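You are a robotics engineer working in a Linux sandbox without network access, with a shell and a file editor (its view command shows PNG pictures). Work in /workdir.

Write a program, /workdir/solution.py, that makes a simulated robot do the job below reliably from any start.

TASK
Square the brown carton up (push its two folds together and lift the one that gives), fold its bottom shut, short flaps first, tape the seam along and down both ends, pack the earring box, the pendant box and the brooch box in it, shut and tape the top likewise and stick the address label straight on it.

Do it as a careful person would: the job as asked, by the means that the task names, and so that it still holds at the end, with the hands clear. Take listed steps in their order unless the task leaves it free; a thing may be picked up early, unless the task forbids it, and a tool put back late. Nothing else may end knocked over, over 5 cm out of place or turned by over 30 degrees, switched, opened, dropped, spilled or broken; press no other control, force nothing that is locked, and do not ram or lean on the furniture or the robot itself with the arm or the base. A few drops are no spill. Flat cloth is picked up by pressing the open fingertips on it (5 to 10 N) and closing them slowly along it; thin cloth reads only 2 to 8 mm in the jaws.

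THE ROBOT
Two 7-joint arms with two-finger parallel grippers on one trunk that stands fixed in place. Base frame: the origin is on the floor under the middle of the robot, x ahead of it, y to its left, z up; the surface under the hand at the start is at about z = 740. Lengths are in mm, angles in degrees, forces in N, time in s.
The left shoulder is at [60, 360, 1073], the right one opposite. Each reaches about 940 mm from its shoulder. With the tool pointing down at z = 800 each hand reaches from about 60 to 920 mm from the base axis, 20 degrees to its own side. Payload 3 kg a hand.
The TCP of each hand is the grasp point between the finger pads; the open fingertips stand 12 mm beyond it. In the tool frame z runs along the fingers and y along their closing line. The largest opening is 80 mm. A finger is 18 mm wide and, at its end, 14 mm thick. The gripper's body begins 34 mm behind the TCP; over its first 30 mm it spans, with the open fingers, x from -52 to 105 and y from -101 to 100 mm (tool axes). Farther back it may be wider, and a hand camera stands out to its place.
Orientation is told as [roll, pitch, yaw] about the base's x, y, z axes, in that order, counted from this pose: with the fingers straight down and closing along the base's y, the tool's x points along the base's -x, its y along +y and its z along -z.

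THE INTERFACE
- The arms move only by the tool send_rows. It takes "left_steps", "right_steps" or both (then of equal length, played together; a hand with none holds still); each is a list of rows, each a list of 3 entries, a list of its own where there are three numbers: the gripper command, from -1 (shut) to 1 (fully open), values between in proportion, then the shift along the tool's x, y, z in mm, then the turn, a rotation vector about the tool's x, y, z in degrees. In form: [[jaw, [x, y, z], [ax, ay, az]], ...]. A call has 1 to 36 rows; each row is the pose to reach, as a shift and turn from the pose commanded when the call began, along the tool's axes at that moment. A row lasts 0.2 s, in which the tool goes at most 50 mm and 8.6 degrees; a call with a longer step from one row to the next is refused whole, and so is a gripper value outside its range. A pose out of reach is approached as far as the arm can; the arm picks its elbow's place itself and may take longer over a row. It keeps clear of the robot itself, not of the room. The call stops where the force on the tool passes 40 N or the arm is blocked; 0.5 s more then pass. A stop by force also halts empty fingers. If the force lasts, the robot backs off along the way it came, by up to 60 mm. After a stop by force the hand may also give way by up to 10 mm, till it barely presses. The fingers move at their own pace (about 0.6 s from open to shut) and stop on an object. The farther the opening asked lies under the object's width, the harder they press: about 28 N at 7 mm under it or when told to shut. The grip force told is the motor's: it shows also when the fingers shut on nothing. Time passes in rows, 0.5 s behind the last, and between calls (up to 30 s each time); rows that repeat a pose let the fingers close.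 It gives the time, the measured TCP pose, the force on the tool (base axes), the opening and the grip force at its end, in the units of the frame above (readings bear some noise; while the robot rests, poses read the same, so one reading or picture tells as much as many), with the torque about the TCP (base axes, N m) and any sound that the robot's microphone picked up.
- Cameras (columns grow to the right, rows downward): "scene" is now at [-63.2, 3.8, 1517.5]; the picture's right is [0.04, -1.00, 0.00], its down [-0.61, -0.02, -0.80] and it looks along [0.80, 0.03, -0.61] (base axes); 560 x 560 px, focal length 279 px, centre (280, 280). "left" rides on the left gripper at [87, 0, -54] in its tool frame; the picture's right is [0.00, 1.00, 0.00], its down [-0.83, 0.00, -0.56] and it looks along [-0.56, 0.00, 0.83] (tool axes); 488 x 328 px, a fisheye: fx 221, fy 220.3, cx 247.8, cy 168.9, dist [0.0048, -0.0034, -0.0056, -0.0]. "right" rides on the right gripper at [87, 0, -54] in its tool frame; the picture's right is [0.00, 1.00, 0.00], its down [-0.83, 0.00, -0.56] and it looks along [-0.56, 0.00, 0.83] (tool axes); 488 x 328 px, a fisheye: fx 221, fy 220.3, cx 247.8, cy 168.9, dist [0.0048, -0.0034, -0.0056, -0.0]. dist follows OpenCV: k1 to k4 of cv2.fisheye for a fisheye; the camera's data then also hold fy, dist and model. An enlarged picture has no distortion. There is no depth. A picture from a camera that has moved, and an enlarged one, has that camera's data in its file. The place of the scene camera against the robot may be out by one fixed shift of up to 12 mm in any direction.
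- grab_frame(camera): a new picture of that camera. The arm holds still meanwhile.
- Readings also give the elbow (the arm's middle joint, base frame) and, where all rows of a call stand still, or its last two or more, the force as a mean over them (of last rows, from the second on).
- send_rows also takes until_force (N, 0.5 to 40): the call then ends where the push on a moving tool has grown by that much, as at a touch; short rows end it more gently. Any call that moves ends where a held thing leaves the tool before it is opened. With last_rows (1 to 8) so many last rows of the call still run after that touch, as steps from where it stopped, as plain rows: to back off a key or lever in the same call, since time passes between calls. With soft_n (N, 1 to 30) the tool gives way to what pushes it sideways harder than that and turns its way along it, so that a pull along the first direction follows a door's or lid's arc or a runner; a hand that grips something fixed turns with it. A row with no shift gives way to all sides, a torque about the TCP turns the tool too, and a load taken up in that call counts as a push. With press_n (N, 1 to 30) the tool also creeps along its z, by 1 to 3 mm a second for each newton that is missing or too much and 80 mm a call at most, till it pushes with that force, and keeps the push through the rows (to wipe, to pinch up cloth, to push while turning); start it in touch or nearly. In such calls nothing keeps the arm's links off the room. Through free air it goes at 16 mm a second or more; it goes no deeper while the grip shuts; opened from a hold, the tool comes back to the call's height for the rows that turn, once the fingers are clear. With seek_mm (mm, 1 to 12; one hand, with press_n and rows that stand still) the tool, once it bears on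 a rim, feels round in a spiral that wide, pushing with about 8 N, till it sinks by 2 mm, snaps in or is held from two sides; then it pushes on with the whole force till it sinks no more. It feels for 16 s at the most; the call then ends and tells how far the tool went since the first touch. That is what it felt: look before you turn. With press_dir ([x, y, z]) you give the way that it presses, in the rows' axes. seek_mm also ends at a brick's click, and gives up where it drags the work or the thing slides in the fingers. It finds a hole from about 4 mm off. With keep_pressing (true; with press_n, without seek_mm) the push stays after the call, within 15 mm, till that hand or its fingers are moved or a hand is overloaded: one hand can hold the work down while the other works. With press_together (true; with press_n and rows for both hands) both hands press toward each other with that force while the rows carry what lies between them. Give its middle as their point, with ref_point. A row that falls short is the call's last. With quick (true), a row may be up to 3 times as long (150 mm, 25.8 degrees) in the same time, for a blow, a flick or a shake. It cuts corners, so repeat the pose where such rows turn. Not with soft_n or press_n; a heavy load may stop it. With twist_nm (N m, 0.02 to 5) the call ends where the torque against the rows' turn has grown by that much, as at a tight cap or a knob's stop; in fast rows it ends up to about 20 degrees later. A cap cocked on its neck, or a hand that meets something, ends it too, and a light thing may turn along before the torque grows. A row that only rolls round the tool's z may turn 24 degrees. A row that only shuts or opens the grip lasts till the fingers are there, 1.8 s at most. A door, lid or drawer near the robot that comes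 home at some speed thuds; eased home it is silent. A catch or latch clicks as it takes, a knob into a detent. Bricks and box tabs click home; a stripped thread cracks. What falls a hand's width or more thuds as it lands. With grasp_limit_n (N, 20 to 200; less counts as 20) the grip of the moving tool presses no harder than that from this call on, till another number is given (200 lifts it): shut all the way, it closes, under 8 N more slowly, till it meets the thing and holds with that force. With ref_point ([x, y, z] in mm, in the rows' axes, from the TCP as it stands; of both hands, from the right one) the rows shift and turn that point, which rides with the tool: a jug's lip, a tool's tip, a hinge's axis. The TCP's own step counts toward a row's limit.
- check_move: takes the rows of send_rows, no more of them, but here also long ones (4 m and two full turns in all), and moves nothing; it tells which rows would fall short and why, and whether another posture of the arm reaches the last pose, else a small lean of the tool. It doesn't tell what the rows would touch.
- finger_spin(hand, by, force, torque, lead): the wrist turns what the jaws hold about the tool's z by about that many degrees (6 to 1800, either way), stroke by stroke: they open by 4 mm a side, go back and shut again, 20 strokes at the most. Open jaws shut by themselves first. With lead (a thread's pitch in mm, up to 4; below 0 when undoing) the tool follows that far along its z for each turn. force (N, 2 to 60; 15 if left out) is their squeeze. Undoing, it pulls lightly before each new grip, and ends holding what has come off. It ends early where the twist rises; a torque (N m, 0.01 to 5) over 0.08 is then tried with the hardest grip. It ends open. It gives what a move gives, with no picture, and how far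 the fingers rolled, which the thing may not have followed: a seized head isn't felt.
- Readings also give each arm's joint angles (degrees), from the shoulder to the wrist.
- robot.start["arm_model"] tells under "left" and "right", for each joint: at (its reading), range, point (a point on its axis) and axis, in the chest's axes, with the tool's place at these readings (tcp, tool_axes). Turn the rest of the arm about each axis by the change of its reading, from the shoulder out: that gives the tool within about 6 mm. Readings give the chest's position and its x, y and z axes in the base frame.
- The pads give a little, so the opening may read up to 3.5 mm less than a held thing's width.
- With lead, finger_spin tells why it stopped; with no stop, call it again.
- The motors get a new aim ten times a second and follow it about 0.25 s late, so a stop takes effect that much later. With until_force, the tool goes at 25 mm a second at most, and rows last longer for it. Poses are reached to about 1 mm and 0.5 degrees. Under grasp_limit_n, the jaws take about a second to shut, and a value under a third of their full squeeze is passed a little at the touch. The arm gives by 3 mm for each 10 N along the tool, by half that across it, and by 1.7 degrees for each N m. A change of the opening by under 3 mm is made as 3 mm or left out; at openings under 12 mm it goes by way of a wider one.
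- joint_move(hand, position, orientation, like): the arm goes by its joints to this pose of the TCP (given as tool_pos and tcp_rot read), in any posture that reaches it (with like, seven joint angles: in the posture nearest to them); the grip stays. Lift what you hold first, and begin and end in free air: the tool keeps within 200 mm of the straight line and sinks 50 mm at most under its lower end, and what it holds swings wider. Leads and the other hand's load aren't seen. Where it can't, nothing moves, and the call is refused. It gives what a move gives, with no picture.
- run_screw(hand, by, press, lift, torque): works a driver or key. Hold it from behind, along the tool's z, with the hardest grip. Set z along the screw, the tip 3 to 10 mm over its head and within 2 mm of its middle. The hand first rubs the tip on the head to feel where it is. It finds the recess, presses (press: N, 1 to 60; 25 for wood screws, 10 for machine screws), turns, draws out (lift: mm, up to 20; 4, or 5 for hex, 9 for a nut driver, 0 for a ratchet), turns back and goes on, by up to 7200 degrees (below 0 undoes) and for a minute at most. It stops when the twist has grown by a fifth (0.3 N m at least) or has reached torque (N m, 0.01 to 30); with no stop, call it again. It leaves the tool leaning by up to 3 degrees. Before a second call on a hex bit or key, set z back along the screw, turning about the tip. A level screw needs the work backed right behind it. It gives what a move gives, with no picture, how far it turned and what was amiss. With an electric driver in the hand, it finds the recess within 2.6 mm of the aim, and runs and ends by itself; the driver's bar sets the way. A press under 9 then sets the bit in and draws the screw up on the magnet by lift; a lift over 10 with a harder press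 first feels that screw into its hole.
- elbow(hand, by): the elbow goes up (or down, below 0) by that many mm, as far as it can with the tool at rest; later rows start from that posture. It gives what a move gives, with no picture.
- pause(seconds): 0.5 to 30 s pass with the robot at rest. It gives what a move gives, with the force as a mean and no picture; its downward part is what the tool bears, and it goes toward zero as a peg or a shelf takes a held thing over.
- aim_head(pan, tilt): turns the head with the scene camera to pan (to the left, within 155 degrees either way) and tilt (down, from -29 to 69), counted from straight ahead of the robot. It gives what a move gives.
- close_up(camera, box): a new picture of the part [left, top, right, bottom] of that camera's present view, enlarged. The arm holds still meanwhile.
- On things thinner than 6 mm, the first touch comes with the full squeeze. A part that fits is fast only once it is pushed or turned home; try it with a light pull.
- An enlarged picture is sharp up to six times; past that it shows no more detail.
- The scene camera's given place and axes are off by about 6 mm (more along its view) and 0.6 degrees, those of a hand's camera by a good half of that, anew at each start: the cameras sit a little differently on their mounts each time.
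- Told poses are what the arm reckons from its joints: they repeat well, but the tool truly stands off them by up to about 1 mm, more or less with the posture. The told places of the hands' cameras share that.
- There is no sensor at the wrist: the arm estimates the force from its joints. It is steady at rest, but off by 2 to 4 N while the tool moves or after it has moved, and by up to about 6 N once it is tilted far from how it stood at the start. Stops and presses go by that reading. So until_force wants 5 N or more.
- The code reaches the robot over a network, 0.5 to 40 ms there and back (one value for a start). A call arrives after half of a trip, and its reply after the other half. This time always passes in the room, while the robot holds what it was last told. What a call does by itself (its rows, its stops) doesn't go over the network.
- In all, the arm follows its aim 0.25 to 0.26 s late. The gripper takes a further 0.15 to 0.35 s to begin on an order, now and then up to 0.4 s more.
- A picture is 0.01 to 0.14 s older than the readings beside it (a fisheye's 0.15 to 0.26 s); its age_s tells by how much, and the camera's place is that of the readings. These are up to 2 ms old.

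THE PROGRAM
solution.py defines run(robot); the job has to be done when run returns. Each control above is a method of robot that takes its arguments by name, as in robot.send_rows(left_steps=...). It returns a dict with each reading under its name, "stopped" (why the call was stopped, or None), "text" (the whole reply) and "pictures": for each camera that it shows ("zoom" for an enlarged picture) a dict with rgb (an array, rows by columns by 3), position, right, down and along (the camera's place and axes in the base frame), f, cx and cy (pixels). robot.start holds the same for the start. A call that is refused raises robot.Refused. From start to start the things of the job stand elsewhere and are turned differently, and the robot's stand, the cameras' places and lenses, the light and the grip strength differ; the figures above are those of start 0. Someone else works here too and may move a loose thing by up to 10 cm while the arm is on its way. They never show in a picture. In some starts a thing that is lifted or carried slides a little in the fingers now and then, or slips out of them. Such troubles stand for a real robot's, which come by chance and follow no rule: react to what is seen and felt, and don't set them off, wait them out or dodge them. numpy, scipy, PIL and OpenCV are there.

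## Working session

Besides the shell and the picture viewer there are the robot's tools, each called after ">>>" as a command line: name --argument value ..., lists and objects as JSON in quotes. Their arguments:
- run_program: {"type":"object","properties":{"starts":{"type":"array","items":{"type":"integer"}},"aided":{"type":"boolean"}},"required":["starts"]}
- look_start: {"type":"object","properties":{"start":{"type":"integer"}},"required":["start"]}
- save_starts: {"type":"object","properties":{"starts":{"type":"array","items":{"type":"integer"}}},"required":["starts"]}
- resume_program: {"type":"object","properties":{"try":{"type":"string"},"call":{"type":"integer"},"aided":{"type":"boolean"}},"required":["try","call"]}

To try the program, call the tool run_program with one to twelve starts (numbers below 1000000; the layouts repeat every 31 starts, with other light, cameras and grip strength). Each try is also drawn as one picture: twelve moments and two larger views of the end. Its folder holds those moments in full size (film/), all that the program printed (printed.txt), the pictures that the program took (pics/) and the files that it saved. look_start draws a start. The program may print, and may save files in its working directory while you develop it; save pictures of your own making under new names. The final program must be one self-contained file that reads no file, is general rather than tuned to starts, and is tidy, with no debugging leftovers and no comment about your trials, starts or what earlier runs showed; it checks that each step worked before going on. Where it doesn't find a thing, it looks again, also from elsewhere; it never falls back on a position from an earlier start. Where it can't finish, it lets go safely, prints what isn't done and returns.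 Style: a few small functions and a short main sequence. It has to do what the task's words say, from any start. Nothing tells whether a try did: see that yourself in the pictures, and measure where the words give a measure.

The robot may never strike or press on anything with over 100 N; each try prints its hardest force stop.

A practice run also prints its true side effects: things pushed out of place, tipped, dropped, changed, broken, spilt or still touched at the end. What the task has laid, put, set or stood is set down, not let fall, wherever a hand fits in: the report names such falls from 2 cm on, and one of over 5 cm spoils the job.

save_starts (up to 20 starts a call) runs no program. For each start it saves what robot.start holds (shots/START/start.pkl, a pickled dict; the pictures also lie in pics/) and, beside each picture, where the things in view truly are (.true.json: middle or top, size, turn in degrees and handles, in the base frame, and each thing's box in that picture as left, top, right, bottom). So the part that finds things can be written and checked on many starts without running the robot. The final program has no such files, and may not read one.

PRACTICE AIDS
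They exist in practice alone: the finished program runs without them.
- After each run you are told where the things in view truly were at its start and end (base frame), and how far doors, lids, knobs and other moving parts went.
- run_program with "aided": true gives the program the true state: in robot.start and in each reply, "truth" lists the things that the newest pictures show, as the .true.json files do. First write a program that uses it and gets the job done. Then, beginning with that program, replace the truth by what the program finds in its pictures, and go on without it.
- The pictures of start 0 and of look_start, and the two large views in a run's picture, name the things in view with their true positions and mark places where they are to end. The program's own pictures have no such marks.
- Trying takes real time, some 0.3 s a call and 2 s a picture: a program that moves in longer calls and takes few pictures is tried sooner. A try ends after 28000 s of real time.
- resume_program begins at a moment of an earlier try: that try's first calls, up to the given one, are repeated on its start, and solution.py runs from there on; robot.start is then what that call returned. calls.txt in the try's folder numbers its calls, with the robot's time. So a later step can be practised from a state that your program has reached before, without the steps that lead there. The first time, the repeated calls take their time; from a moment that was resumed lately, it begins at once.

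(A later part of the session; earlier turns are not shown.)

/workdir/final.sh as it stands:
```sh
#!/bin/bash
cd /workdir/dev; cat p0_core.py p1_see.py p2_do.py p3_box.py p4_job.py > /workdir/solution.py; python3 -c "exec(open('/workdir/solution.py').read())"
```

```bash
cd /workdir; ./final.sh; grep -E "see .*(red tape|carton)|take:.*red|bring_gun|tape_seam:[346]|hold_long|TROUBLE" runs/119_start253/log.txt | sed -E 's/(ear|pen|add):[^ ]+ ?//g; s/bro:[0-9]+,-?[0-9]+,(75|81)[^ ]+//' | grep -B9 -A1 -E "tape_seam:4" | cut -c1-190
```

```text
   see #240 r red tape gun [ 749 -673   10]  err [-0.2 -2.  -0.3]
#241 take:2 lF[0 1 1]w78 rF[2 0 2]w43  bro:647,-98,866/175/90  red:749,-671,769/10/0   
#242 take:3 lF[0 1 1]w78 rF[2 0 2]w43  bro:647,-98,866/175/90  red:753,-670,769/10/0   
#244 take:6 lF[0 1 1]w78 rF[1 0 -4]w22g21  bro:647,-98,866/175/90  red:752,-670,784/10/0   
#246 hold_long_flaps:7 lF[0 1 0]w78 rF[1 0 -4]w22g22 Bb=44 Fb=44 Lw=87 bro:647,-98,866/175/90  red:752,-670,783/10/0   
#247 hold_long_flaps:8 lF[-2 2 17]w29 rF[1 0 -4]w22g22  bro:647,-98,866/175/90  red:752,-670,784/10/0   
#248 bring_gun:8 lF[1 0 16]w30 rF[3 1 -1]w22g21 Lw=87 bro:647,-98,866/175/90  red:814,-296,930/-64/82   
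#249 bring_gun:9 lF[0 2 17]w30 rF[3 0 -3]w22g21 Lw=87 bro:647,-98,866/175/90  red:827,-192,1015/123/91   
#250 tape_seam:3 lF[0 2 16]w30 rF[7 1 -3]w22g21 Lw=87 bro:647,-98,866/175/90  red:809,-191,1017/36/91   
#251 tape_seam:4 lF[-1 2 17]w30 rF[7 0 -2]w23g22  bro:647,-98,866/175/90  red:801,-191,1061/-3/90  HEARD rip 
#252 tape_seam:6 lF[0 1 16]w30 rF[4 0 8]w22g22  bro:647,-98,866/175/90  red:724,-183,1074/5/91  HEARD rip, rip, rip 
--
   see #492 r red tape gun [ 756 -673   10]  err [-0.3 -1.6 -0.4]
#493 take:2 lF[0 0 1]w78 rF[3 0 0]w43  bro:636,-254,792/175/90  red:756,-671,769/10/0   
#494 take:3 lF[0 1 1]w78 rF[2 1 0]w43  bro:636,-254,792/175/90  red:760,-670,769/9/0   
#496 take:6 lF[0 1 1]w78 rF[1 0 -5]w22g21  bro:636,-254,792/175/90  red:759,-667,782/10/1   
#498 hold_long_flaps:7 lF[1 1 2]w78 rF[1 0 -4]w22g21 Bt=44 Ft=42 Lt=93 Rt=90 bro:636,-254,792/175/90  red:759,-668,782/10/1   
#499 hold_long_flaps:8 lF[-4 1 15]w30 rF[0 0 -4]w22g21 Bt=90 Ft=90 Lt=93 Rt=90 bro:636,-253,792/175/90  red:759,-668,783/10/1   
#500 bring_gun:8 lF[-4 1 16]w30 rF[3 -1 -3]w22g21 Bt=90 Ft=90 Lt=93 Rt=90 bro:636,-253,792/175/90  red:816,-294,932/-61/82   
#501 bring_gun:9 lF[-4 1 16]w30 rF[3 -1 -3]w22g21 Bt=90 Ft=90 Lt=93 Rt=90 bro:636,-253,792/175/90  red:829,-191,944/103/92   
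#502 tape_seam:3 lF[-4 2 16]w30 rF[8 1 -4]w22g21 Bt=90 Ft=90 Lt=93 Lw=87 Rt=90 bro:636,-253,792/175/90  red:810,-189,946/48/92  HEARD rip 
#503 tape_seam:4 lF[-4 2 16]w30 rF[7 -1 -1]w23g21 Bt=90 Ft=90 Lt=93 Rt=90 bro:636,-253,792/175/90  red:803,-190,989/-2/90  HEARD rip 
#504 tape_seam:6 lF[-3 2 15]w30 rF[4 -1 3]w22g21 Bt=90 Ft=90 Lt=93 Rt=90 bro:636,-253,792/175/90  red:725,-183,1000/-2/90  HEARD rip, rip 
```

```bash
cd /workdir; ./final.sh; cmp solution.py sol_v3.py && echo same
```

```text
same
```

>>> run_program --starts '[255,256,257,258,259,260,261,262,263,264,265,266]'

```text
start 255: the program ran to its end; ended at 1029 s after 448 calls; force stops 0; side effects: none; picture: runs/120_start255/film.png
truly, at the start (base frame, mm): brown carton middle [715.0, -220.0, 742.0], turned -90.0 degrees; earring box middle [597.0, 0.0, 755.0], turned -44.0 degrees; brown carton inside top [670.0, -220.0, 818.0], turned -90.0 degrees; pendant box middle [584.0, 166.0, 754.0], turned -99.0 degrees; brooch box middle [735.0, 62.0, 756.0], turned -167.0 degrees; address label middle [840.0, 35.0, 815.0], turned -90.0 degrees; brown carton back bottom flap middle [626.0, -370.0, 751.0], turned to 0.0 degrees (shut 90.0, open 0.0); brown carton front bottom flap middle [626.0, -220.0, 742.0], turned to 0.0 degrees (shut 90.0, open 0.0); brown carton back wall middle [715.0, -370.0, 751.0], turned to 178.0 degrees (shut 90.0, open 0.0); brown carton left bottom flap middle [630.0, -185.0, 748.0], turned to 0.0 degrees (shut 90.0, open 0.0); brown carton left wall middle [715.0, -185.0, 748.0], turned to 2.0 degrees (shut 90.0, open 0.0); brown carton back top flap middle [804.0, -370.0, 751.0], turned to 0.0 degrees (shut 90.0, open 0.0); brown carton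 front top flap middle [804.0, -220.0, 742.0], turned to 0.0 degrees (shut 90.0, open 0.0); brown carton left top flap middle [800.0, -185.0, 748.0], turned to 0.0 degrees (shut 90.0, open 0.0); red tape gun middle [749.0, -621.0, 769.0], turned 10.0 degrees
truly, at the end (base frame, mm): brown carton middle [634.0, -249.0, 792.0], turned 176.0 degrees; brooch box middle [637.0, -164.0, 817.0], turned -93.0 degrees; address label middle [638.0, -141.0, 845.0], turned -93.0 degrees; brown carton front top flap middle [637.0, -211.0, 843.0], turned to 90.2 degrees (shut 90.0, open 0.0); brown carton right top flap middle [563.0, -166.0, 839.0], turned to 90.0 degrees (shut 90.0, open 0.0); brown carton right wall middle [525.0, -165.0, 792.0], turned to 87.7 degrees (shut 90.0, open 0.0); red tape gun middle [759.0, -619.0, 769.0], turned 10.0 degrees; brown carton left top flap middle [710.0, -179.0, 839.0], turned to 90.0 degrees (shut 90.0, open 0.0); brown carton back top flap middle [636.0, -134.0, 843.0], turned to 90.3 degrees (shut 90.0, open 0.0)
truly, parts that move: brown carton back bottom flap turns from 90 (shut) to 0 (open) degrees: 0 at the start, 0 to 90.3 on the way, 90 at the end; brown carton front bottom flap turns from 90 (shut) to 0 (open) degrees: 0 at the start, 0 to 90.3 on the way, 90 at the end; brown carton back wall turns from 90 (shut) to 0 (open) degrees: 178 at the start, 45 to 178 on the way, 92.3 at the end; brown carton left bottom flap turns from 90 (shut) to 0 (open) degrees: 0 at the start, 0 to 164.7 on the way, 89.7 at the end; brown carton left wall turns from 90 (shut) to 0 (open) degrees: 2 at the start, 2 to 135 on the way, 87.7 at the end; brown carton back top flap turns from 90 (shut) to 0 (open) degrees: 0 at the start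, -96.4 to 90.3 on the way, 90.3 at the end; brown carton front top flap turns from 90 (shut) to 0 (open) degrees: 0 at the start, -95.9 to 90.3 on the way, 90.2 at the end; brown carton left top flap turns from 90 (shut) to 0 (open) degrees: 0 at the start, 0 to 165.1 on the way, 90 at the end
The carton is packed, taped and labelled.

start 256: the program ran to its end; ended at 1006 s after 437 calls; force stops 1, the hardest at 40 N; side effects: none; picture: runs/120_start256/film.png
truly, at the start (base frame, mm): brown carton middle [743.0, -186.0, 742.0], turned -96.0 degrees; earring box middle [611.0, 24.0, 755.0], turned 179.0 degrees; brown carton inside top [699.0, -181.0, 818.0], turned -96.0 degrees; pendant box middle [630.0, 181.0, 754.0], turned 76.0 degrees; brooch box middle [747.0, 81.0, 756.0], turned 140.0 degrees; address label middle [869.0, 86.0, 815.0], turned -76.0 degrees; label feeder middle [894.0, 92.0, 777.0], turned -76.0 degrees; brown carton back bottom flap middle [639.0, -326.0, 751.0], turned to 0.0 degrees (shut 90.0, open 0.0); brown carton left bottom flap middle [663.0, -142.0, 748.0], turned to 0.0 degrees (shut 90.0, open 0.0); brown carton left wall middle [747.0, -151.0, 748.0], turned to 2.0 degrees (shut 90.0, open 0.0); brown carton front bottom flap middle [655.0, -177.0, 742.0], turned to 0.0 degrees (shut 90.0, open 0.0); brown carton back wall middle [728.0, -335.0, 751.0], turned to 178.0 degrees (shut 90.0, open 0.0); brown carton left top flap middle [832.0, -160.0, 748.0], turned to 0.0 degrees (shut 90.0, open 0.0); brown carton back top flap middle [816.0, -344.0, 751.0], turned to 0.0 degrees (shut 90.0, open 0.0); brown carton front top flap middle [832.0, -195.0, 742.0], turned to 0.0 degrees (shut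 90.0, open 0.0)
truly, at the end (base frame, mm): brown carton middle [634.0, -246.0, 793.0], turned 176.0 degrees; brooch box middle [638.0, -162.0, 817.0], turned 86.0 degrees; address label middle [631.0, -135.0, 845.0], turned -94.0 degrees; brown carton front top flap middle [636.0, -208.0, 843.0], turned to 90.2 degrees (shut 90.0, open 0.0); brown carton right top flap middle [564.0, -163.0, 839.0], turned to 90.0 degrees (shut 90.0, open 0.0); brown carton right wall middle [526.0, -161.0, 792.0], turned to 88.5 degrees (shut 90.0, open 0.0); red tape gun middle [778.0, -549.0, 769.0], turned 4.0 degrees; brown carton front bottom flap middle [636.0, -208.0, 742.0], turned to 90.0 degrees (shut 90.0, open 0.0); brown carton left top flap middle [711.0, -175.0, 839.0], turned to 90.0 degrees (shut 90.0, open 0.0); brown carton back top flap middle [638.0, -130.0, 843.0], turned to 90.3 degrees (shut 90.0, open 0.0)
truly, parts that move: brown carton back bottom flap turns from 90 (shut) to 0 (open) degrees: 0 at the start, 0 to 90.3 on the way, 90 at the end; brown carton left bottom flap turns from 90 (shut) to 0 (open) degrees: 0 at the start, 0 to 163.1 on the way, 89.7 at the end; brown carton left wall turns from 90 (shut) to 0 (open) degrees: 2 at the start, 2 to 135 on the way, 88.5 at the end; brown carton front bottom flap turns from 90 (shut) to 0 (open) degrees: 0 at the start, 0 to 90.3 on the way, 90 at the end; brown carton back wall turns from 90 (shut) to 0 (open) degrees: 178 at the start, 45 to 178 on the way, 91.5 at the end; brown carton left top flap turns from 90 (shut) to 0 (open) degrees: 0 at the start, 0 to 162.6 on the way, 90 at the end; brown carton back top flap turns from 90 (shut) to 0 (open) degrees: 0 at the start, -96.7 to 90.3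 on the way, 90.3 at the end; brown carton front top flap turns from 90 (shut) to 0 (open) degrees: 0 at the start, -94.7 to 90.3 on the way, 90.2 at the end
The carton is packed, taped and labelled.

start 257: the program ran to its end; ended at 1157 s after 751 calls; force stops 0; side effects: none; picture: runs/120_start257/film.png
truly, at the start (base frame, mm): earring box middle [632.0, 47.0, 755.0], turned -144.0 degrees; brown carton inside top [699.0, -141.0, 818.0], turned -114.0 degrees; pendant box middle [631.0, 229.0, 754.0], turned -140.0 degrees; brooch box middle [729.0, 51.0, 756.0], turned -166.0 degrees; address label middle [747.0, 199.0, 815.0], turned -79.0 degrees; brown carton back bottom flap middle [597.0, -260.0, 751.0], turned to 0.0 degrees (shut 90.0, open 0.0); label feeder middle [772.0, 203.0, 777.0], turned -79.0 degrees; brown carton back wall middle [678.0, -296.0, 751.0], turned to 178.0 degrees (shut 90.0, open 0.0); brown carton front bottom flap middle [658.0, -123.0, 742.0], turned to 0.0 degrees (shut 90.0, open 0.0); brown carton left bottom flap middle [676.0, -93.0, 748.0], turned to 0.0 degrees (shut 90.0, open 0.0); brown carton back top flap middle [759.0, -333.0, 751.0], turned to 0.0 degrees (shut 90.0, open 0.0); brown carton left wall middle [754.0, -128.0, 748.0], turned to 2.0 degrees (shut 90.0, open 0.0)
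truly, at the end (base frame, mm): brown carton middle [630.0, -245.0, 792.0], turned 176.0 degrees; pendant box middle [634.0, -161.0, 787.0], turned 176.0 degrees; brooch box middle [634.0, -159.0, 817.0], turned -94.0 degrees; address label middle [630.0, -136.0, 845.0], turned -94.0 degrees; brown carton front top flap middle [632.0, -207.0, 843.0], turned to 90.2 degrees (shut 90.0, open 0.0); brown carton right top flap middle [559.0, -163.0, 839.0], turned to 90.0 degrees (shut 90.0, open 0.0); brown carton right wall middle [521.0, -161.0, 792.0], turned to 88.4 degrees (shut 90.0, open 0.0); brown carton left top flap middle [706.0, -174.0, 839.0], turned to 90.0 degrees (shut 90.0, open 0.0); brown carton back top flap middle [633.0, -130.0, 843.0], turned to 90.3 degrees (shut 90.0, open 0.0); red tape gun middle [809.0, -550.0, 769.0], turned -5.0 degrees
truly, parts that move: brown carton back bottom flap turns from 90 (shut) to 0 (open) degrees: 0 at the start, 0 to 90.3 on the way, 90 at the end; brown carton back wall turns from 90 (shut) to 0 (open) degrees: 178 at the start, 45 to 178 on the way, 91.6 at the end; brown carton front bottom flap turns from 90 (shut) to 0 (open) degrees: 0 at the start, 0 to 90.3 on the way, 90 at the end; brown carton left bottom flap turns from 90 (shut) to 0 (open) degrees: 0 at the start, 0 to 166.4 on the way, 89.7 at the end; brown carton back top flap turns from 90 (shut) to 0 (open) degrees: 0 at the start, -95.6 to 90.3 on the way, 90.3 at the end; brown carton left wall turns from 90 (shut) to 0 (open) degrees: 2 at the start, 2 to 135 on the way, 88.4 at the end; brown carton right bottom flap turns from 90 (shut) to 0 (open) degrees: -0 at the start, -0 to 166.9 on the way, 89.7 at the end; brown carton front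 top flap turns from 90 (shut) to 0 (open) degrees: 0 at the start, -96.5 to 90.3 on the way, 90.2 at the end
The carton is packed, taped and labelled.

start 258: the program ran to its end; ended at 946 s after 386 calls; force stops 0; side effects: none; picture: runs/120_start258/film.png
truly, at the start (base frame, mm): brown carton middle [685.0, -142.0, 742.0], turned -77.0 degrees; earring box middle [770.0, 171.0, 755.0], turned -7.0 degrees; brown carton inside top [642.0, -152.0, 818.0], turned -77.0 degrees; pendant box middle [646.0, 234.0, 754.0], turned -28.0 degrees; brooch box middle [732.0, 32.0, 756.0], turned -172.0 degrees; address label middle [894.0, 125.0, 815.0], turned -110.0 degrees; brown carton front bottom flap middle [598.0, -162.0, 742.0], turned to 0.0 degrees (shut 90.0, open 0.0); brown carton left bottom flap middle [594.0, -127.0, 748.0], turned to 0.0 degrees (shut 90.0, open 0.0); brown carton back bottom flap middle [633.0, -308.0, 751.0], turned to 0.0 degrees (shut 90.0, open 0.0); brown carton left wall middle [677.0, -107.0, 748.0], turned to 2.0 degrees (shut 90.0, open 0.0); brown carton back wall middle [719.0, -288.0, 751.0], turned to 178.0 degrees (shut 90.0, open 0.0); brown carton left top flap middle [760.0, -88.0, 748.0], turned to 0.0 degrees (shut 90.0, open 0.0); brown carton front top flap middle [771.0, -121.0, 742.0], turned to 0.0 degrees (shut 90.0, open 0.0); brown carton back top flap middle [806.0, -267.0, 751.0], turned to 0.0 degrees (shut 90.0, open 0.0)
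truly, at the end (base frame, mm): brown carton middle [673.0, -156.0, 792.0], turned 167.0 degrees; brooch box middle [688.0, -72.0, 817.0], turned 167.0 degrees; address label middle [686.0, -46.0, 845.0], turned -103.0 degrees; red tape gun middle [787.0, -454.0, 769.0], turned 10.0 degrees
truly, parts that move: brown carton front bottom flap turns from 90 (shut) to 0 (open) degrees: 0 at the start, 0 to 90.3 on the way, 90 at the end; brown carton left bottom flap turns from 90 (shut) to 0 (open) degrees: 0 at the start, 0 to 165.4 on the way, 89.7 at the end; brown carton back bottom flap turns from 90 (shut) to 0 (open) degrees: 0 at the start, 0 to 90.3 on the way, 90 at the end; brown carton left wall turns from 90 (shut) to 0 (open) degrees: 2 at the start, 2 to 135 on the way, 88.1 at the end; brown carton back wall turns from 90 (shut) to 0 (open) degrees: 178 at the start, 45 to 178 on the way, 91.9 at the end; brown carton left top flap turns from 90 (shut) to 0 (open) degrees: 0 at the start, 0 to 163.4 on the way, 90 at the end; brown carton front top flap turns from 90 (shut) to 0 (open) degrees: 0 at the start, -94.8 to 90.4 on the way, 90.2 at the end; brown carton back top flap turns from 90 (shut) to 0 (open) degrees: 0 at the start, -96.4 to 90.3 on the way, 90.3 at the end
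The carton is packed, taped and labelled.

start 259: the program ran to its end; ended at 950 s after 370 calls; force stops 0; side effects: none; picture: runs/120_start259/film.png
truly, at the start (base frame, mm): brown carton middle [668.0, -186.0, 742.0], turned -97.0 degrees; earring box middle [620.0, 12.0, 755.0], turned -56.0 degrees; brown carton inside top [624.0, -181.0, 818.0], turned -97.0 degrees; pendant box middle [629.0, 164.0, 754.0], turned -16.0 degrees; brooch box middle [713.0, 211.0, 756.0], turned -84.0 degrees; address label middle [772.0, 64.0, 815.0], turned -87.0 degrees; label feeder middle [798.0, 66.0, 777.0], turned -87.0 degrees; brown carton front bottom flap middle [580.0, -176.0, 742.0], turned to 0.0 degrees (shut 90.0, open 0.0); brown carton left bottom flap middle [588.0, -141.0, 748.0], turned to 0.0 degrees (shut 90.0, open 0.0); brown carton back bottom flap middle [563.0, -324.0, 751.0], turned to 0.0 degrees (shut 90.0, open 0.0); brown carton left wall middle [673.0, -151.0, 748.0], turned to 2.0 degrees (shut 90.0, open 0.0); brown carton back wall middle [651.0, -335.0, 751.0], turned to 178.0 degrees (shut 90.0, open 0.0); brown carton left top flap middle [757.0, -161.0, 748.0], turned to 0.0 degrees (shut 90.0, open 0.0); brown carton front top flap middle [757.0, -197.0, 742.0], turned to 0.0 degrees (shut 90.0, open 0.0); brown carton back top flap middle [739.0, -345.0, 751.0], turned to 0.0 degrees (shut 90.0, open 0.0)
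truly, at the end (base frame, mm): brown carton middle [633.0, -255.0, 792.0], turned 176.0 degrees; brooch box middle [637.0, -169.0, 817.0], turned -94.0 degrees; address label middle [633.0, -144.0, 845.0], turned -94.0 degrees; brown carton front top flap middle [636.0, -217.0, 843.0], turned to 90.2 degrees (shut 90.0, open 0.0); brown carton right top flap middle [563.0, -172.0, 839.0], turned to 90.0 degrees (shut 90.0, open 0.0); brown carton right wall middle [525.0, -170.0, 792.0], turned to 88.1 degrees (shut 90.0, open 0.0); red tape gun middle [766.0, -618.0, 769.0], turned -2.0 degrees; brown carton left top flap middle [710.0, -185.0, 839.0], turned to 90.0 degrees (shut 90.0, open 0.0); brown carton back top flap middle [637.0, -140.0, 843.0], turned to 90.3 degrees (shut 90.0, open 0.0)
truly, parts that move: brown carton front bottom flap turns from 90 (shut) to 0 (open) degrees: 0 at the start, 0 to 90.3 on the way, 90 at the end; brown carton left bottom flap turns from 90 (shut) to 0 (open) degrees: 0 at the start, 0 to 164.5 on the way, 89.7 at the end; brown carton back bottom flap turns from 90 (shut) to 0 (open) degrees: 0 at the start, 0 to 90.3 on the way, 90 at the end; brown carton left wall turns from 90 (shut) to 0 (open) degrees: 2 at the start, 2 to 135 on the way, 88.1 at the end; brown carton back wall turns from 90 (shut) to 0 (open) degrees: 178 at the start, 45 to 178 on the way, 91.9 at the end; brown carton left top flap turns from 90 (shut) to 0 (open) degrees: 0 at the start, 0 to 164.7 on the way, 90 at the end; brown carton front top flap turns from 90 (shut) to 0 (open) degrees: 0 at the start, -94.9 to 90.3 on the way, 90.2 at the end; brown carton back top flap turns from 90 (shut) to 0 (open) degrees: 0 at the start, -96.7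 to 90.4 on the way, 90.3 at the end
The carton is packed, taped and labelled.

start 260: the program ran to its end; ended at 1005 s after 461 calls; force stops 0; side effects: none; picture: runs/120_start260/film.png
truly, at the start (base frame, mm): brown carton middle [714.0, -146.0, 742.0], turned -79.0 degrees; earring box middle [784.0, 292.0, 755.0], turned -101.0 degrees; brown carton inside top [670.0, -155.0, 818.0], turned -79.0 degrees; pendant box middle [772.0, 144.0, 754.0], turned 150.0 degrees; brooch box middle [685.0, 35.0, 756.0], turned -64.0 degrees; address label middle [882.0, 154.0, 815.0], turned -108.0 degrees; brown carton front bottom flap middle [627.0, -163.0, 742.0], turned to 0.0 degrees (shut 90.0, open 0.0); brown carton left bottom flap middle [624.0, -128.0, 748.0], turned to 0.0 degrees (shut 90.0, open 0.0); brown carton back bottom flap middle [656.0, -310.0, 751.0], turned to 0.0 degrees (shut 90.0, open 0.0); brown carton left wall middle [707.0, -112.0, 748.0], turned to 2.0 degrees (shut 90.0, open 0.0); brown carton back wall middle [743.0, -293.0, 751.0], turned to 178.0 degrees (shut 90.0, open 0.0); label feeder middle [907.0, 145.0, 777.0], turned -108.0 degrees; brown carton left top flap middle [791.0, -95.0, 748.0], turned to 0.0 degrees (shut 90.0, open 0.0); brown carton front top flap middle [801.0, -129.0, 742.0], turned to 0.0 degrees (shut 90.0, open 0.0); brown carton back top flap middle [830.0, -276.0, 751.0], turned to 0.0 degrees (shut 90.0, open 0.0)
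truly, at the end (base frame, mm): brown carton middle [671.0, -188.0, 792.0], turned 168.0 degrees; brooch box middle [686.0, -103.0, 817.0], turned -102.0 degrees; address label middle [691.0, -82.0, 845.0], turned -102.0 degrees; brown carton front top flap middle [679.0, -150.0, 843.0], turned to 90.2 degrees (shut 90.0, open 0.0)
truly, parts that move: brown carton front bottom flap turns from 90 (shut) to 0 (open) degrees: 0 at the start, 0 to 90.3 on the way, 90 at the end; brown carton left bottom flap turns from 90 (shut) to 0 (open) degrees: 0 at the start, 0 to 164.7 on the way, 89.7 at the end; brown carton back bottom flap turns from 90 (shut) to 0 (open) degrees: 0 at the start, 0 to 90.3 on the way, 90 at the end; brown carton left wall turns from 90 (shut) to 0 (open) degrees: 2 at the start, 2 to 135 on the way, 88.3 at the end; brown carton back wall turns from 90 (shut) to 0 (open) degrees: 178 at the start, 45 to 178 on the way, 91.7 at the end; brown carton left top flap turns from 90 (shut) to 0 (open) degrees: 0 at the start, 0 to 163.4 on the way, 90 at the end; brown carton front top flap turns from 90 (shut) to 0 (open) degrees: 0 at the start, -95.3 to 90.3 on the way, 90.2 at the end; brown carton back top flap turns from 90 (shut) to 0 (open) degrees: 0 at the start, -96.1 to 90.3 on the way, 90.3 at the end
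The carton is packed, taped and labelled.

start 261: the program ran to its end; ended at 1016 s after 454 calls; force stops 0; side effects: none; picture: runs/120_start261/film.png
truly, at the start (base frame, mm): brown carton middle [715.0, -120.0, 742.0], turned -90.0 degrees; earring box middle [730.0, 163.0, 755.0], turned 152.0 degrees; brown carton inside top [670.0, -120.0, 818.0], turned -90.0 degrees; pendant box middle [567.0, 192.0, 754.0], turned 3.0 degrees; brooch box middle [584.0, 65.0, 756.0], turned -54.0 degrees; address label middle [840.0, 135.0, 815.0], turned -90.0 degrees; brown carton back bottom flap middle [626.0, -270.0, 751.0], turned to 0.0 degrees (shut 90.0, open 0.0); brown carton back wall middle [715.0, -270.0, 751.0], turned to 178.0 degrees (shut 90.0, open 0.0); brown carton front bottom flap middle [626.0, -120.0, 742.0], turned to 0.0 degrees (shut 90.0, open 0.0); brown carton left bottom flap middle [630.0, -85.0, 748.0], turned to 0.0 degrees (shut 90.0, open 0.0); brown carton back top flap middle [804.0, -270.0, 751.0], turned to 0.0 degrees (shut 90.0, open 0.0); brown carton left wall middle [715.0, -85.0, 748.0], turned to 2.0 degrees (shut 90.0, open 0.0); brown carton front top flap middle [804.0, -120.0, 742.0], turned to 0.0 degrees (shut 90.0, open 0.0); brown carton left top flap middle [800.0, -85.0, 748.0], turned to 0.0 degrees (shut 90.0, open 0.0); red tape gun middle [749.0, -521.0, 769.0], turned 10.0 degrees; label feeder middle [866.0, 135.0, 777.0], turned -90.0 degrees
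truly, at the end (base frame, mm): brown carton middle [636.0, -221.0, 792.0], turned 175.0 degrees; brooch box middle [640.0, -137.0, 817.0], turned -95.0 degrees; address label middle [635.0, -111.0, 845.0], turned -95.0 degrees; brown carton front top flap middle [639.0, -183.0, 843.0], turned to 90.2 degrees (shut 90.0, open 0.0); red tape gun middle [759.0, -519.0, 769.0], turned 9.0 degrees; brown carton right top flap middle [566.0, -137.0, 839.0], turned to 90.0 degrees (shut 90.0, open 0.0); brown carton right wall middle [528.0, -135.0, 792.0], turned to 87.8 degrees (shut 90.0, open 0.0)
truly, parts that move: brown carton back bottom flap turns from 90 (shut) to 0 (open) degrees: 0 at the start, 0 to 90.3 on the way, 90 at the end; brown carton back wall turns from 90 (shut) to 0 (open) degrees: 178 at the start, 45.9 to 178 on the way, 92.2 at the end; brown carton front bottom flap turns from 90 (shut) to 0 (open) degrees: 0 at the start, 0 to 90.3 on the way, 90 at the end; brown carton left bottom flap turns from 90 (shut) to 0 (open) degrees: 0 at the start, 0 to 163.9 on the way, 89.7 at the end; brown carton back top flap turns from 90 (shut) to 0 (open) degrees: 0 at the start, -95.5 to 90.3 on the way, 90.3 at the end; brown carton left wall turns from 90 (shut) to 0 (open) degrees: 2 at the start, 2 to 134.1 on the way, 87.8 at the end; brown carton front top flap turns from 90 (shut) to 0 (open) degrees: 0 at the start, -95.7 to 90.3 on the way, 90.2 at the end; brown carton left top flap turns from 90 (shut) to 0 (open) degrees: 0 at the start, -0.6 to 164.7 on the way, 90 at the end
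The carton is packed, taped and labelled.

start 262: the program ran to its end; ended at 1130 s after 460 calls; force stops 0; side effects: none; picture: runs/120_start262/film.png
truly, at the start (base frame, mm): brown carton middle [683.0, -167.0, 742.0], turned -65.0 degrees; earring box middle [678.0, 63.0, 755.0], turned 5.0 degrees; brown carton inside top [642.0, -186.0, 818.0], turned -65.0 degrees; pendant box middle [831.0, 13.0, 754.0], turned -101.0 degrees; brooch box middle [623.0, 157.0, 756.0], turned -129.0 degrees; address label middle [827.0, 145.0, 815.0], turned -107.0 degrees; brown carton back bottom flap middle [667.0, -341.0, 751.0], turned to 0.0 degrees (shut 90.0, open 0.0); brown carton front bottom flap middle [602.0, -205.0, 742.0], turned to 0.0 degrees (shut 90.0, open 0.0); brown carton left bottom flap middle [591.0, -172.0, 748.0], turned to 0.0 degrees (shut 90.0, open 0.0); brown carton back wall middle [747.0, -303.0, 751.0], turned to 178.0 degrees (shut 90.0, open 0.0); brown carton left wall middle [668.0, -136.0, 748.0], turned to 2.0 degrees (shut 90.0, open 0.0); brown carton back top flap middle [827.0, -265.0, 751.0], turned to 0.0 degrees (shut 90.0, open 0.0); brown carton front top flap middle [763.0, -129.0, 742.0], turned to 0.0 degrees (shut 90.0, open 0.0); brown carton left top flap middle [744.0, -99.0, 748.0], turned to 0.0 degrees (shut 90.0, open 0.0)
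truly, at the end (base frame, mm): brown carton middle [632.0, -246.0, 792.0], turned 176.0 degrees; brooch box middle [636.0, -162.0, 817.0], turned -94.0 degrees; address label middle [636.0, -138.0, 845.0], turned -95.0 degrees; brown carton front top flap middle [635.0, -208.0, 843.0], turned to 90.2 degrees (shut 90.0, open 0.0); brown carton right top flap middle [562.0, -163.0, 839.0], turned to 90.0 degrees (shut 90.0, open 0.0); brown carton right wall middle [524.0, -161.0, 792.0], turned to 88.0 degrees (shut 90.0, open 0.0); brown carton left top flap middle [709.0, -176.0, 839.0], turned to 90.0 degrees (shut 90.0, open 0.0); brown carton back top flap middle [636.0, -131.0, 843.0], turned to 90.3 degrees (shut 90.0, open 0.0)
truly, parts that move: brown carton back bottom flap turns from 90 (shut) to 0 (open) degrees: 0 at the start, 0 to 90.3 on the way, 90 at the end; brown carton front bottom flap turns from 90 (shut) to 0 (open) degrees: 0 at the start, 0 to 90.3 on the way, 90 at the end; brown carton left bottom flap turns from 90 (shut) to 0 (open) degrees: 0 at the start, 0 to 166.7 on the way, 89.7 at the end; brown carton back wall turns from 90 (shut) to 0 (open) degrees: 178 at the start, 45 to 178 on the way, 92 at the end; brown carton left wall turns from 90 (shut) to 0 (open) degrees: 2 at the start, 2 to 135 on the way, 88 at the end; brown carton back top flap turns from 90 (shut) to 0 (open) degrees: 0 at the start, -95.9 to 90.3 on the way, 90.3 at the end; brown carton front top flap turns from 90 (shut) to 0 (open) degrees: 0 at the start, -95.7 to 90.4 on the way, 90.2 at the end; brown carton left top flap turns from 90 (shut) to 0 (open) degrees: 0 at the start, 0 to 164.5 on the way, 90 at the end
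The carton is packed, taped and labelled.

start 263: the program ran to its end; ended at 994 s after 412 calls; force stops 0; side effects: none; picture: runs/120_start263/film.png
truly, at the start (base frame, mm): brown carton middle [673.0, -141.0, 742.0], turned -82.0 degrees; earring box middle [674.0, 140.0, 755.0], turned -143.0 degrees; brown carton inside top [629.0, -148.0, 818.0], turned -82.0 degrees; pendant box middle [776.0, 242.0, 754.0], turned 165.0 degrees; brooch box middle [786.0, 50.0, 756.0], turned -171.0 degrees; address label middle [895.0, 163.0, 815.0], turned -112.0 degrees; brown carton back bottom flap middle [606.0, -302.0, 751.0], turned to 0.0 degrees (shut 90.0, open 0.0); brown carton front bottom flap middle [585.0, -154.0, 742.0], turned to 0.0 degrees (shut 90.0, open 0.0); brown carton left bottom flap middle [584.0, -118.0, 748.0], turned to 0.0 degrees (shut 90.0, open 0.0); brown carton back wall middle [694.0, -290.0, 751.0], turned to 178.0 degrees (shut 90.0, open 0.0); brown carton left wall middle [668.0, -107.0, 748.0], turned to 2.0 degrees (shut 90.0, open 0.0); brown carton back top flap middle [782.0, -278.0, 751.0], turned to 0.0 degrees (shut 90.0, open 0.0); brown carton front top flap middle [761.0, -129.0, 742.0], turned to 0.0 degrees (shut 90.0, open 0.0); brown carton left top flap middle [753.0, -95.0, 748.0], turned to 0.0 degrees (shut 90.0, open 0.0)
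truly, at the end (base frame, mm): brown carton middle [672.0, -209.0, 792.0], turned 167.0 degrees; brooch box middle [688.0, -125.0, 817.0], turned -104.0 degrees; address label middle [689.0, -100.0, 845.0], turned -104.0 degrees; brown carton front top flap middle [681.0, -171.0, 843.0], turned to 90.2 degrees (shut 90.0, open 0.0)
truly, parts that move: brown carton back bottom flap turns from 90 (shut) to 0 (open) degrees: 0 at the start, 0 to 90.3 on the way, 90 at the end; brown carton front bottom flap turns from 90 (shut) to 0 (open) degrees: 0 at the start, 0 to 90.3 on the way, 90 at the end; brown carton left bottom flap turns from 90 (shut) to 0 (open) degrees: 0 at the start, 0 to 166.2 on the way, 89.7 at the end; brown carton back wall turns from 90 (shut) to 0 (open) degrees: 178 at the start, 45 to 178 on the way, 92.4 at the end; brown carton left wall turns from 90 (shut) to 0 (open) degrees: 2 at the start, 2 to 135 on the way, 87.6 at the end; brown carton back top flap turns from 90 (shut) to 0 (open) degrees: 0 at the start, -96.6 to 90.3 on the way, 90.3 at the end; brown carton front top flap turns from 90 (shut) to 0 (open) degrees: 0 at the start, -94.6 to 90.3 on the way, 90.2 at the end; brown carton left top flap turns from 90 (shut) to 0 (open) degrees: 0 at the start, 0 to 165.4 on the way, 90 at the end
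The carton is packed, taped and labelled.

start 264: the program ran to its end; ended at 1054 s after 440 calls; force stops 0; side effects: none; picture: runs/120_start264/film.png
truly, at the start (base frame, mm): brown carton middle [672.0, -306.0, 742.0], turned -87.0 degrees; earring box middle [702.0, 27.0, 755.0], turned -179.0 degrees; brown carton inside top [628.0, -308.0, 818.0], turned -87.0 degrees; pendant box middle [624.0, -46.0, 754.0], turned 7.0 degrees; brooch box middle [757.0, -133.0, 756.0], turned -164.0 degrees; address label middle [858.0, -4.0, 815.0], turned -89.0 degrees; brown carton left bottom flap middle [585.0, -276.0, 748.0], turned to 0.0 degrees (shut 90.0, open 0.0); brown carton front bottom flap middle [583.0, -311.0, 742.0], turned to 0.0 degrees (shut 90.0, open 0.0); label feeder middle [884.0, -4.0, 777.0], turned -89.0 degrees; brown carton back bottom flap middle [592.0, -461.0, 751.0], turned to 0.0 degrees (shut 90.0, open 0.0); brown carton left wall middle [670.0, -271.0, 748.0], turned to 2.0 degrees (shut 90.0, open 0.0); brown carton back wall middle [681.0, -455.0, 751.0], turned to 178.0 degrees (shut 90.0, open 0.0)
truly, at the end (base frame, mm): brown carton middle [627.0, -259.0, 792.0], turned 176.0 degrees; earring box middle [631.0, -172.0, 758.0], turned 176.0 degrees; pendant box middle [631.0, -171.0, 787.0], turned -4.0 degrees; brooch box middle [631.0, -173.0, 817.0], turned -94.0 degrees; address label middle [629.0, -149.0, 845.0], turned -94.0 degrees; brown carton front top flap middle [630.0, -221.0, 843.0], turned to 90.2 degrees (shut 90.0, open 0.0); brown carton right top flap middle [557.0, -176.0, 839.0], turned to 90.0 degrees (shut 90.0, open 0.0); brown carton right wall middle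 [519.0, -175.0, 792.0], turned to 88.4 degrees (shut 90.0, open 0.0); brown carton left top flap middle [704.0, -188.0, 839.0], turned to 90.0 degrees (shut 90.0, open 0.0); brown carton back top flap middle [631.0, -144.0, 843.0], turned to 90.3 degrees (shut 90.0, open 0.0)
truly, parts that move: brown carton left bottom flap turns from 90 (shut) to 0 (open) degrees: 0 at the start, 0 to 165.7 on the way, 89.7 at the end; brown carton front bottom flap turns from 90 (shut) to 0 (open) degrees: 0 at the start, 0 to 90.3 on the way, 90 at the end; brown carton back bottom flap turns from 90 (shut) to 0 (open) degrees: 0 at the start, 0 to 90.3 on the way, 90 at the end; brown carton left wall turns from 90 (shut) to 0 (open) degrees: 2 at the start, 2 to 135 on the way, 88.4 at the end; brown carton back wall turns from 90 (shut) to 0 (open) degrees: 178 at the start, 45 to 178 on the way, 91.6 at the end; brown carton back top flap turns from 90 (shut) to 0 (open) degrees: 0 at the start, -95.9 to 90.3 on the way, 90.3 at the end; brown carton right bottom flap turns from 90 (shut) to 0 (open) degrees: -0 at the start, -0 to 166.6 on the way, 89.8 at the end; brown carton front top flap turns from 90 (shut) to 0 (open) degrees: 0 at the start, -95 to 90.3 on the way, 90.2 at the end
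The carton is packed, taped and labelled.

start 265: the program ran to its end; ended at 986 s after 405 calls; force stops 0; side effects: none; picture: runs/120_start265/film.png
truly, at the start (base frame, mm): brown carton middle [691.0, -157.0, 742.0], turned -94.0 degrees; earring box middle [645.0, 122.0, 755.0], turned 70.0 degrees; brown carton inside top [646.0, -154.0, 818.0], turned -94.0 degrees; pendant box middle [607.0, 253.0, 754.0], turned -72.0 degrees; brooch box middle [717.0, 11.0, 756.0], turned -74.0 degrees; address label middle [812.0, 129.0, 815.0], turned -77.0 degrees; brown carton back bottom flap middle [590.0, -300.0, 751.0], turned to 0.0 degrees (shut 90.0, open 0.0); brown carton front bottom flap middle [602.0, -150.0, 742.0], turned to 0.0 degrees (shut 90.0, open 0.0); brown carton left bottom flap middle [609.0, -116.0, 748.0], turned to 0.0 degrees (shut 90.0, open 0.0); label feeder middle [838.0, 134.0, 777.0], turned -77.0 degrees; brown carton back wall middle [679.0, -307.0, 751.0], turned to 178.0 degrees (shut 90.0, open 0.0); brown carton left wall middle [693.0, -122.0, 748.0], turned to 2.0 degrees (shut 90.0, open 0.0); brown carton back top flap middle [768.0, -314.0, 751.0], turned to 0.0 degrees (shut 90.0, open 0.0); brown carton front top flap middle [779.0, -164.0, 742.0], turned to 0.0 degrees (shut 90.0, open 0.0); brown carton left top flap middle [778.0, -129.0, 748.0], turned to 0.0 degrees (shut 90.0, open 0.0)
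truly, at the end (base frame, mm): brown carton middle [632.0, -213.0, 792.0], turned 175.0 degrees; brooch box middle [637.0, -128.0, 817.0], turned -95.0 degrees; address label middle [633.0, -103.0, 845.0], turned -95.0 degrees; brown carton front top flap middle [636.0, -175.0, 843.0], turned to 90.2 degrees (shut 90.0, open 0.0); red tape gun middle [786.0, -509.0, 769.0], turned 8.0 degrees; brown carton right top flap middle [564.0, -129.0, 839.0], turned to 90.0 degrees (shut 90.0, open 0.0); brown carton right wall middle [526.0, -127.0, 792.0], turned to 88.4 degrees (shut 90.0, open 0.0)
truly, parts that move: brown carton back bottom flap turns from 90 (shut) to 0 (open) degrees: 0 at the start, 0 to 90.3 on the way, 90 at the end; brown carton front bottom flap turns from 90 (shut) to 0 (open) degrees: 0 at the start, 0 to 90.3 on the way, 90 at the end; brown carton left bottom flap turns from 90 (shut) to 0 (open) degrees: 0 at the start, 0 to 164.7 on the way, 89.7 at the end; brown carton back wall turns from 90 (shut) to 0 (open) degrees: 178 at the start, 45 to 178 on the way, 91.6 at the end; brown carton left wall turns from 90 (shut) to 0 (open) degrees: 2 at the start, 2 to 135 on the way, 88.4 at the end; brown carton back top flap turns from 90 (shut) to 0 (open) degrees: 0 at the start, -97.4 to 90.3 on the way, 90.3 at the end; brown carton front top flap turns from 90 (shut) to 0 (open) degrees: 0 at the start, -94.9 to 90.3 on the way, 90.2 at the end; brown carton left top flap turns from 90 (shut) to 0 (open) degrees: 0 at the start, 0 to 161.5 on the way, 90 at the end
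The carton is packed, taped and labelled.

start 266: the program ran to its end; ended at 1034 s after 478 calls; force stops 0; side effects: none; picture: runs/120_start266/film.png
truly, at the start (base frame, mm): brown carton middle [730.0, -295.0, 742.0], turned -95.0 degrees; earring box middle [663.0, -113.0, 755.0], turned -16.0 degrees; brown carton inside top [686.0, -292.0, 818.0], turned -95.0 degrees; pendant box middle [736.0, 106.0, 754.0], turned 92.0 degrees; brooch box middle [608.0, 17.0, 756.0], turned 22.0 degrees; address label middle [856.0, 11.0, 815.0], turned -83.0 degrees; brown carton back bottom flap middle [629.0, -437.0, 751.0], turned to 0.0 degrees (shut 90.0, open 0.0); brown carton front bottom flap middle [642.0, -288.0, 742.0], turned to 0.0 degrees (shut 90.0, open 0.0); brown carton left bottom flap middle [649.0, -253.0, 748.0], turned to 0.0 degrees (shut 90.0, open 0.0); brown carton back wall middle [717.0, -445.0, 751.0], turned to 178.0 degrees (shut 90.0, open 0.0); brown carton left wall middle [733.0, -260.0, 748.0], turned to 2.0 degrees (shut 90.0, open 0.0); brown carton back top flap middle [806.0, -452.0, 751.0], turned to 0.0 degrees (shut 90.0, open 0.0); brown carton front top flap middle [819.0, -303.0, 742.0], turned to 0.0 degrees (shut 90.0, open 0.0); brown carton left top flap middle [818.0, -268.0, 748.0], turned to 0.0 degrees (shut 90.0, open 0.0); label feeder middle [881.0, 15.0, 777.0], turned -83.0 degrees; red tape gun middle [754.0, -677.0, 769.0], turned 0.0 degrees
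truly, at the end (base frame, mm): brown carton middle [633.0, -245.0, 792.0], turned 175.0 degrees; earring box middle [637.0, -159.0, 758.0], turned 85.0 degrees; pendant box middle [638.0, -162.0, 787.0], turned 175.0 degrees; brooch box middle [638.0, -163.0, 817.0], turned 175.0 degrees; address label middle [639.0, -135.0, 845.0], turned -95.0 degrees; brown carton front top flap middle [636.0, -207.0, 843.0], turned to 90.2 degrees (shut 90.0, open 0.0); brown carton right top flap middle [564.0, -161.0, 839.0], turned to 90.0 degrees (shut 90.0, open 0.0); brown carton right wall middle [526.0, -159.0, 792.0], turned to 88.4 degrees (shut 90.0, open 0.0); brown carton left top flap middle [711.0, -175.0, 839.0], turned to 90.0 degrees (shut 90.0, open 0.0); brown carton front bottom flap middle [636.0, -207.0, 742.0], turned to 90.0 degrees (shut 90.0, open 0.0); red tape gun middle [764.0, -676.0, 769.0], turned 0.0 degrees; brown carton back top flap middle [639.0, -130.0, 843.0], turned to 90.3 degrees (shut 90.0, open 0.0)
truly, parts that move: brown carton back bottom flap turns from 90 (shut) to 0 (open) degrees: 0 at the start, 0 to 90.4 on the way, 90 at the end; brown carton front bottom flap turns from 90 (shut) to 0 (open) degrees: 0 at the start, 0 to 90.3 on the way, 90 at the end; brown carton left bottom flap turns from 90 (shut) to 0 (open) degrees: 0 at the start, 0 to 166.7 on the way, 89.7 at the end; brown carton back wall turns from 90 (shut) to 0 (open) degrees: 178 at the start, 45 to 178 on the way, 91.6 at the end; brown carton left wall turns from 90 (shut) to 0 (open) degrees: 2 at the start, 2 to 135 on the way, 88.4 at the end; brown carton back top flap turns from 90 (shut) to 0 (open) degrees: 0 at the start, -97 to 90.3 on the way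, 90.3 at the end; brown carton front top flap turns from 90 (shut) to 0 (open) degrees: 0 at the start, -94.9 to 90.3 on the way, 90.2 at the end; brown carton left top flap turns from 90 (shut) to 0 (open) degrees: 0 at the start, 0 to 162.8 on the way, 90 at the end
The carton is packed, taped and labelled.
```

```bash
cd /workdir; python3 dev/t27.py runs/120_*
```

```text
(no output)
```

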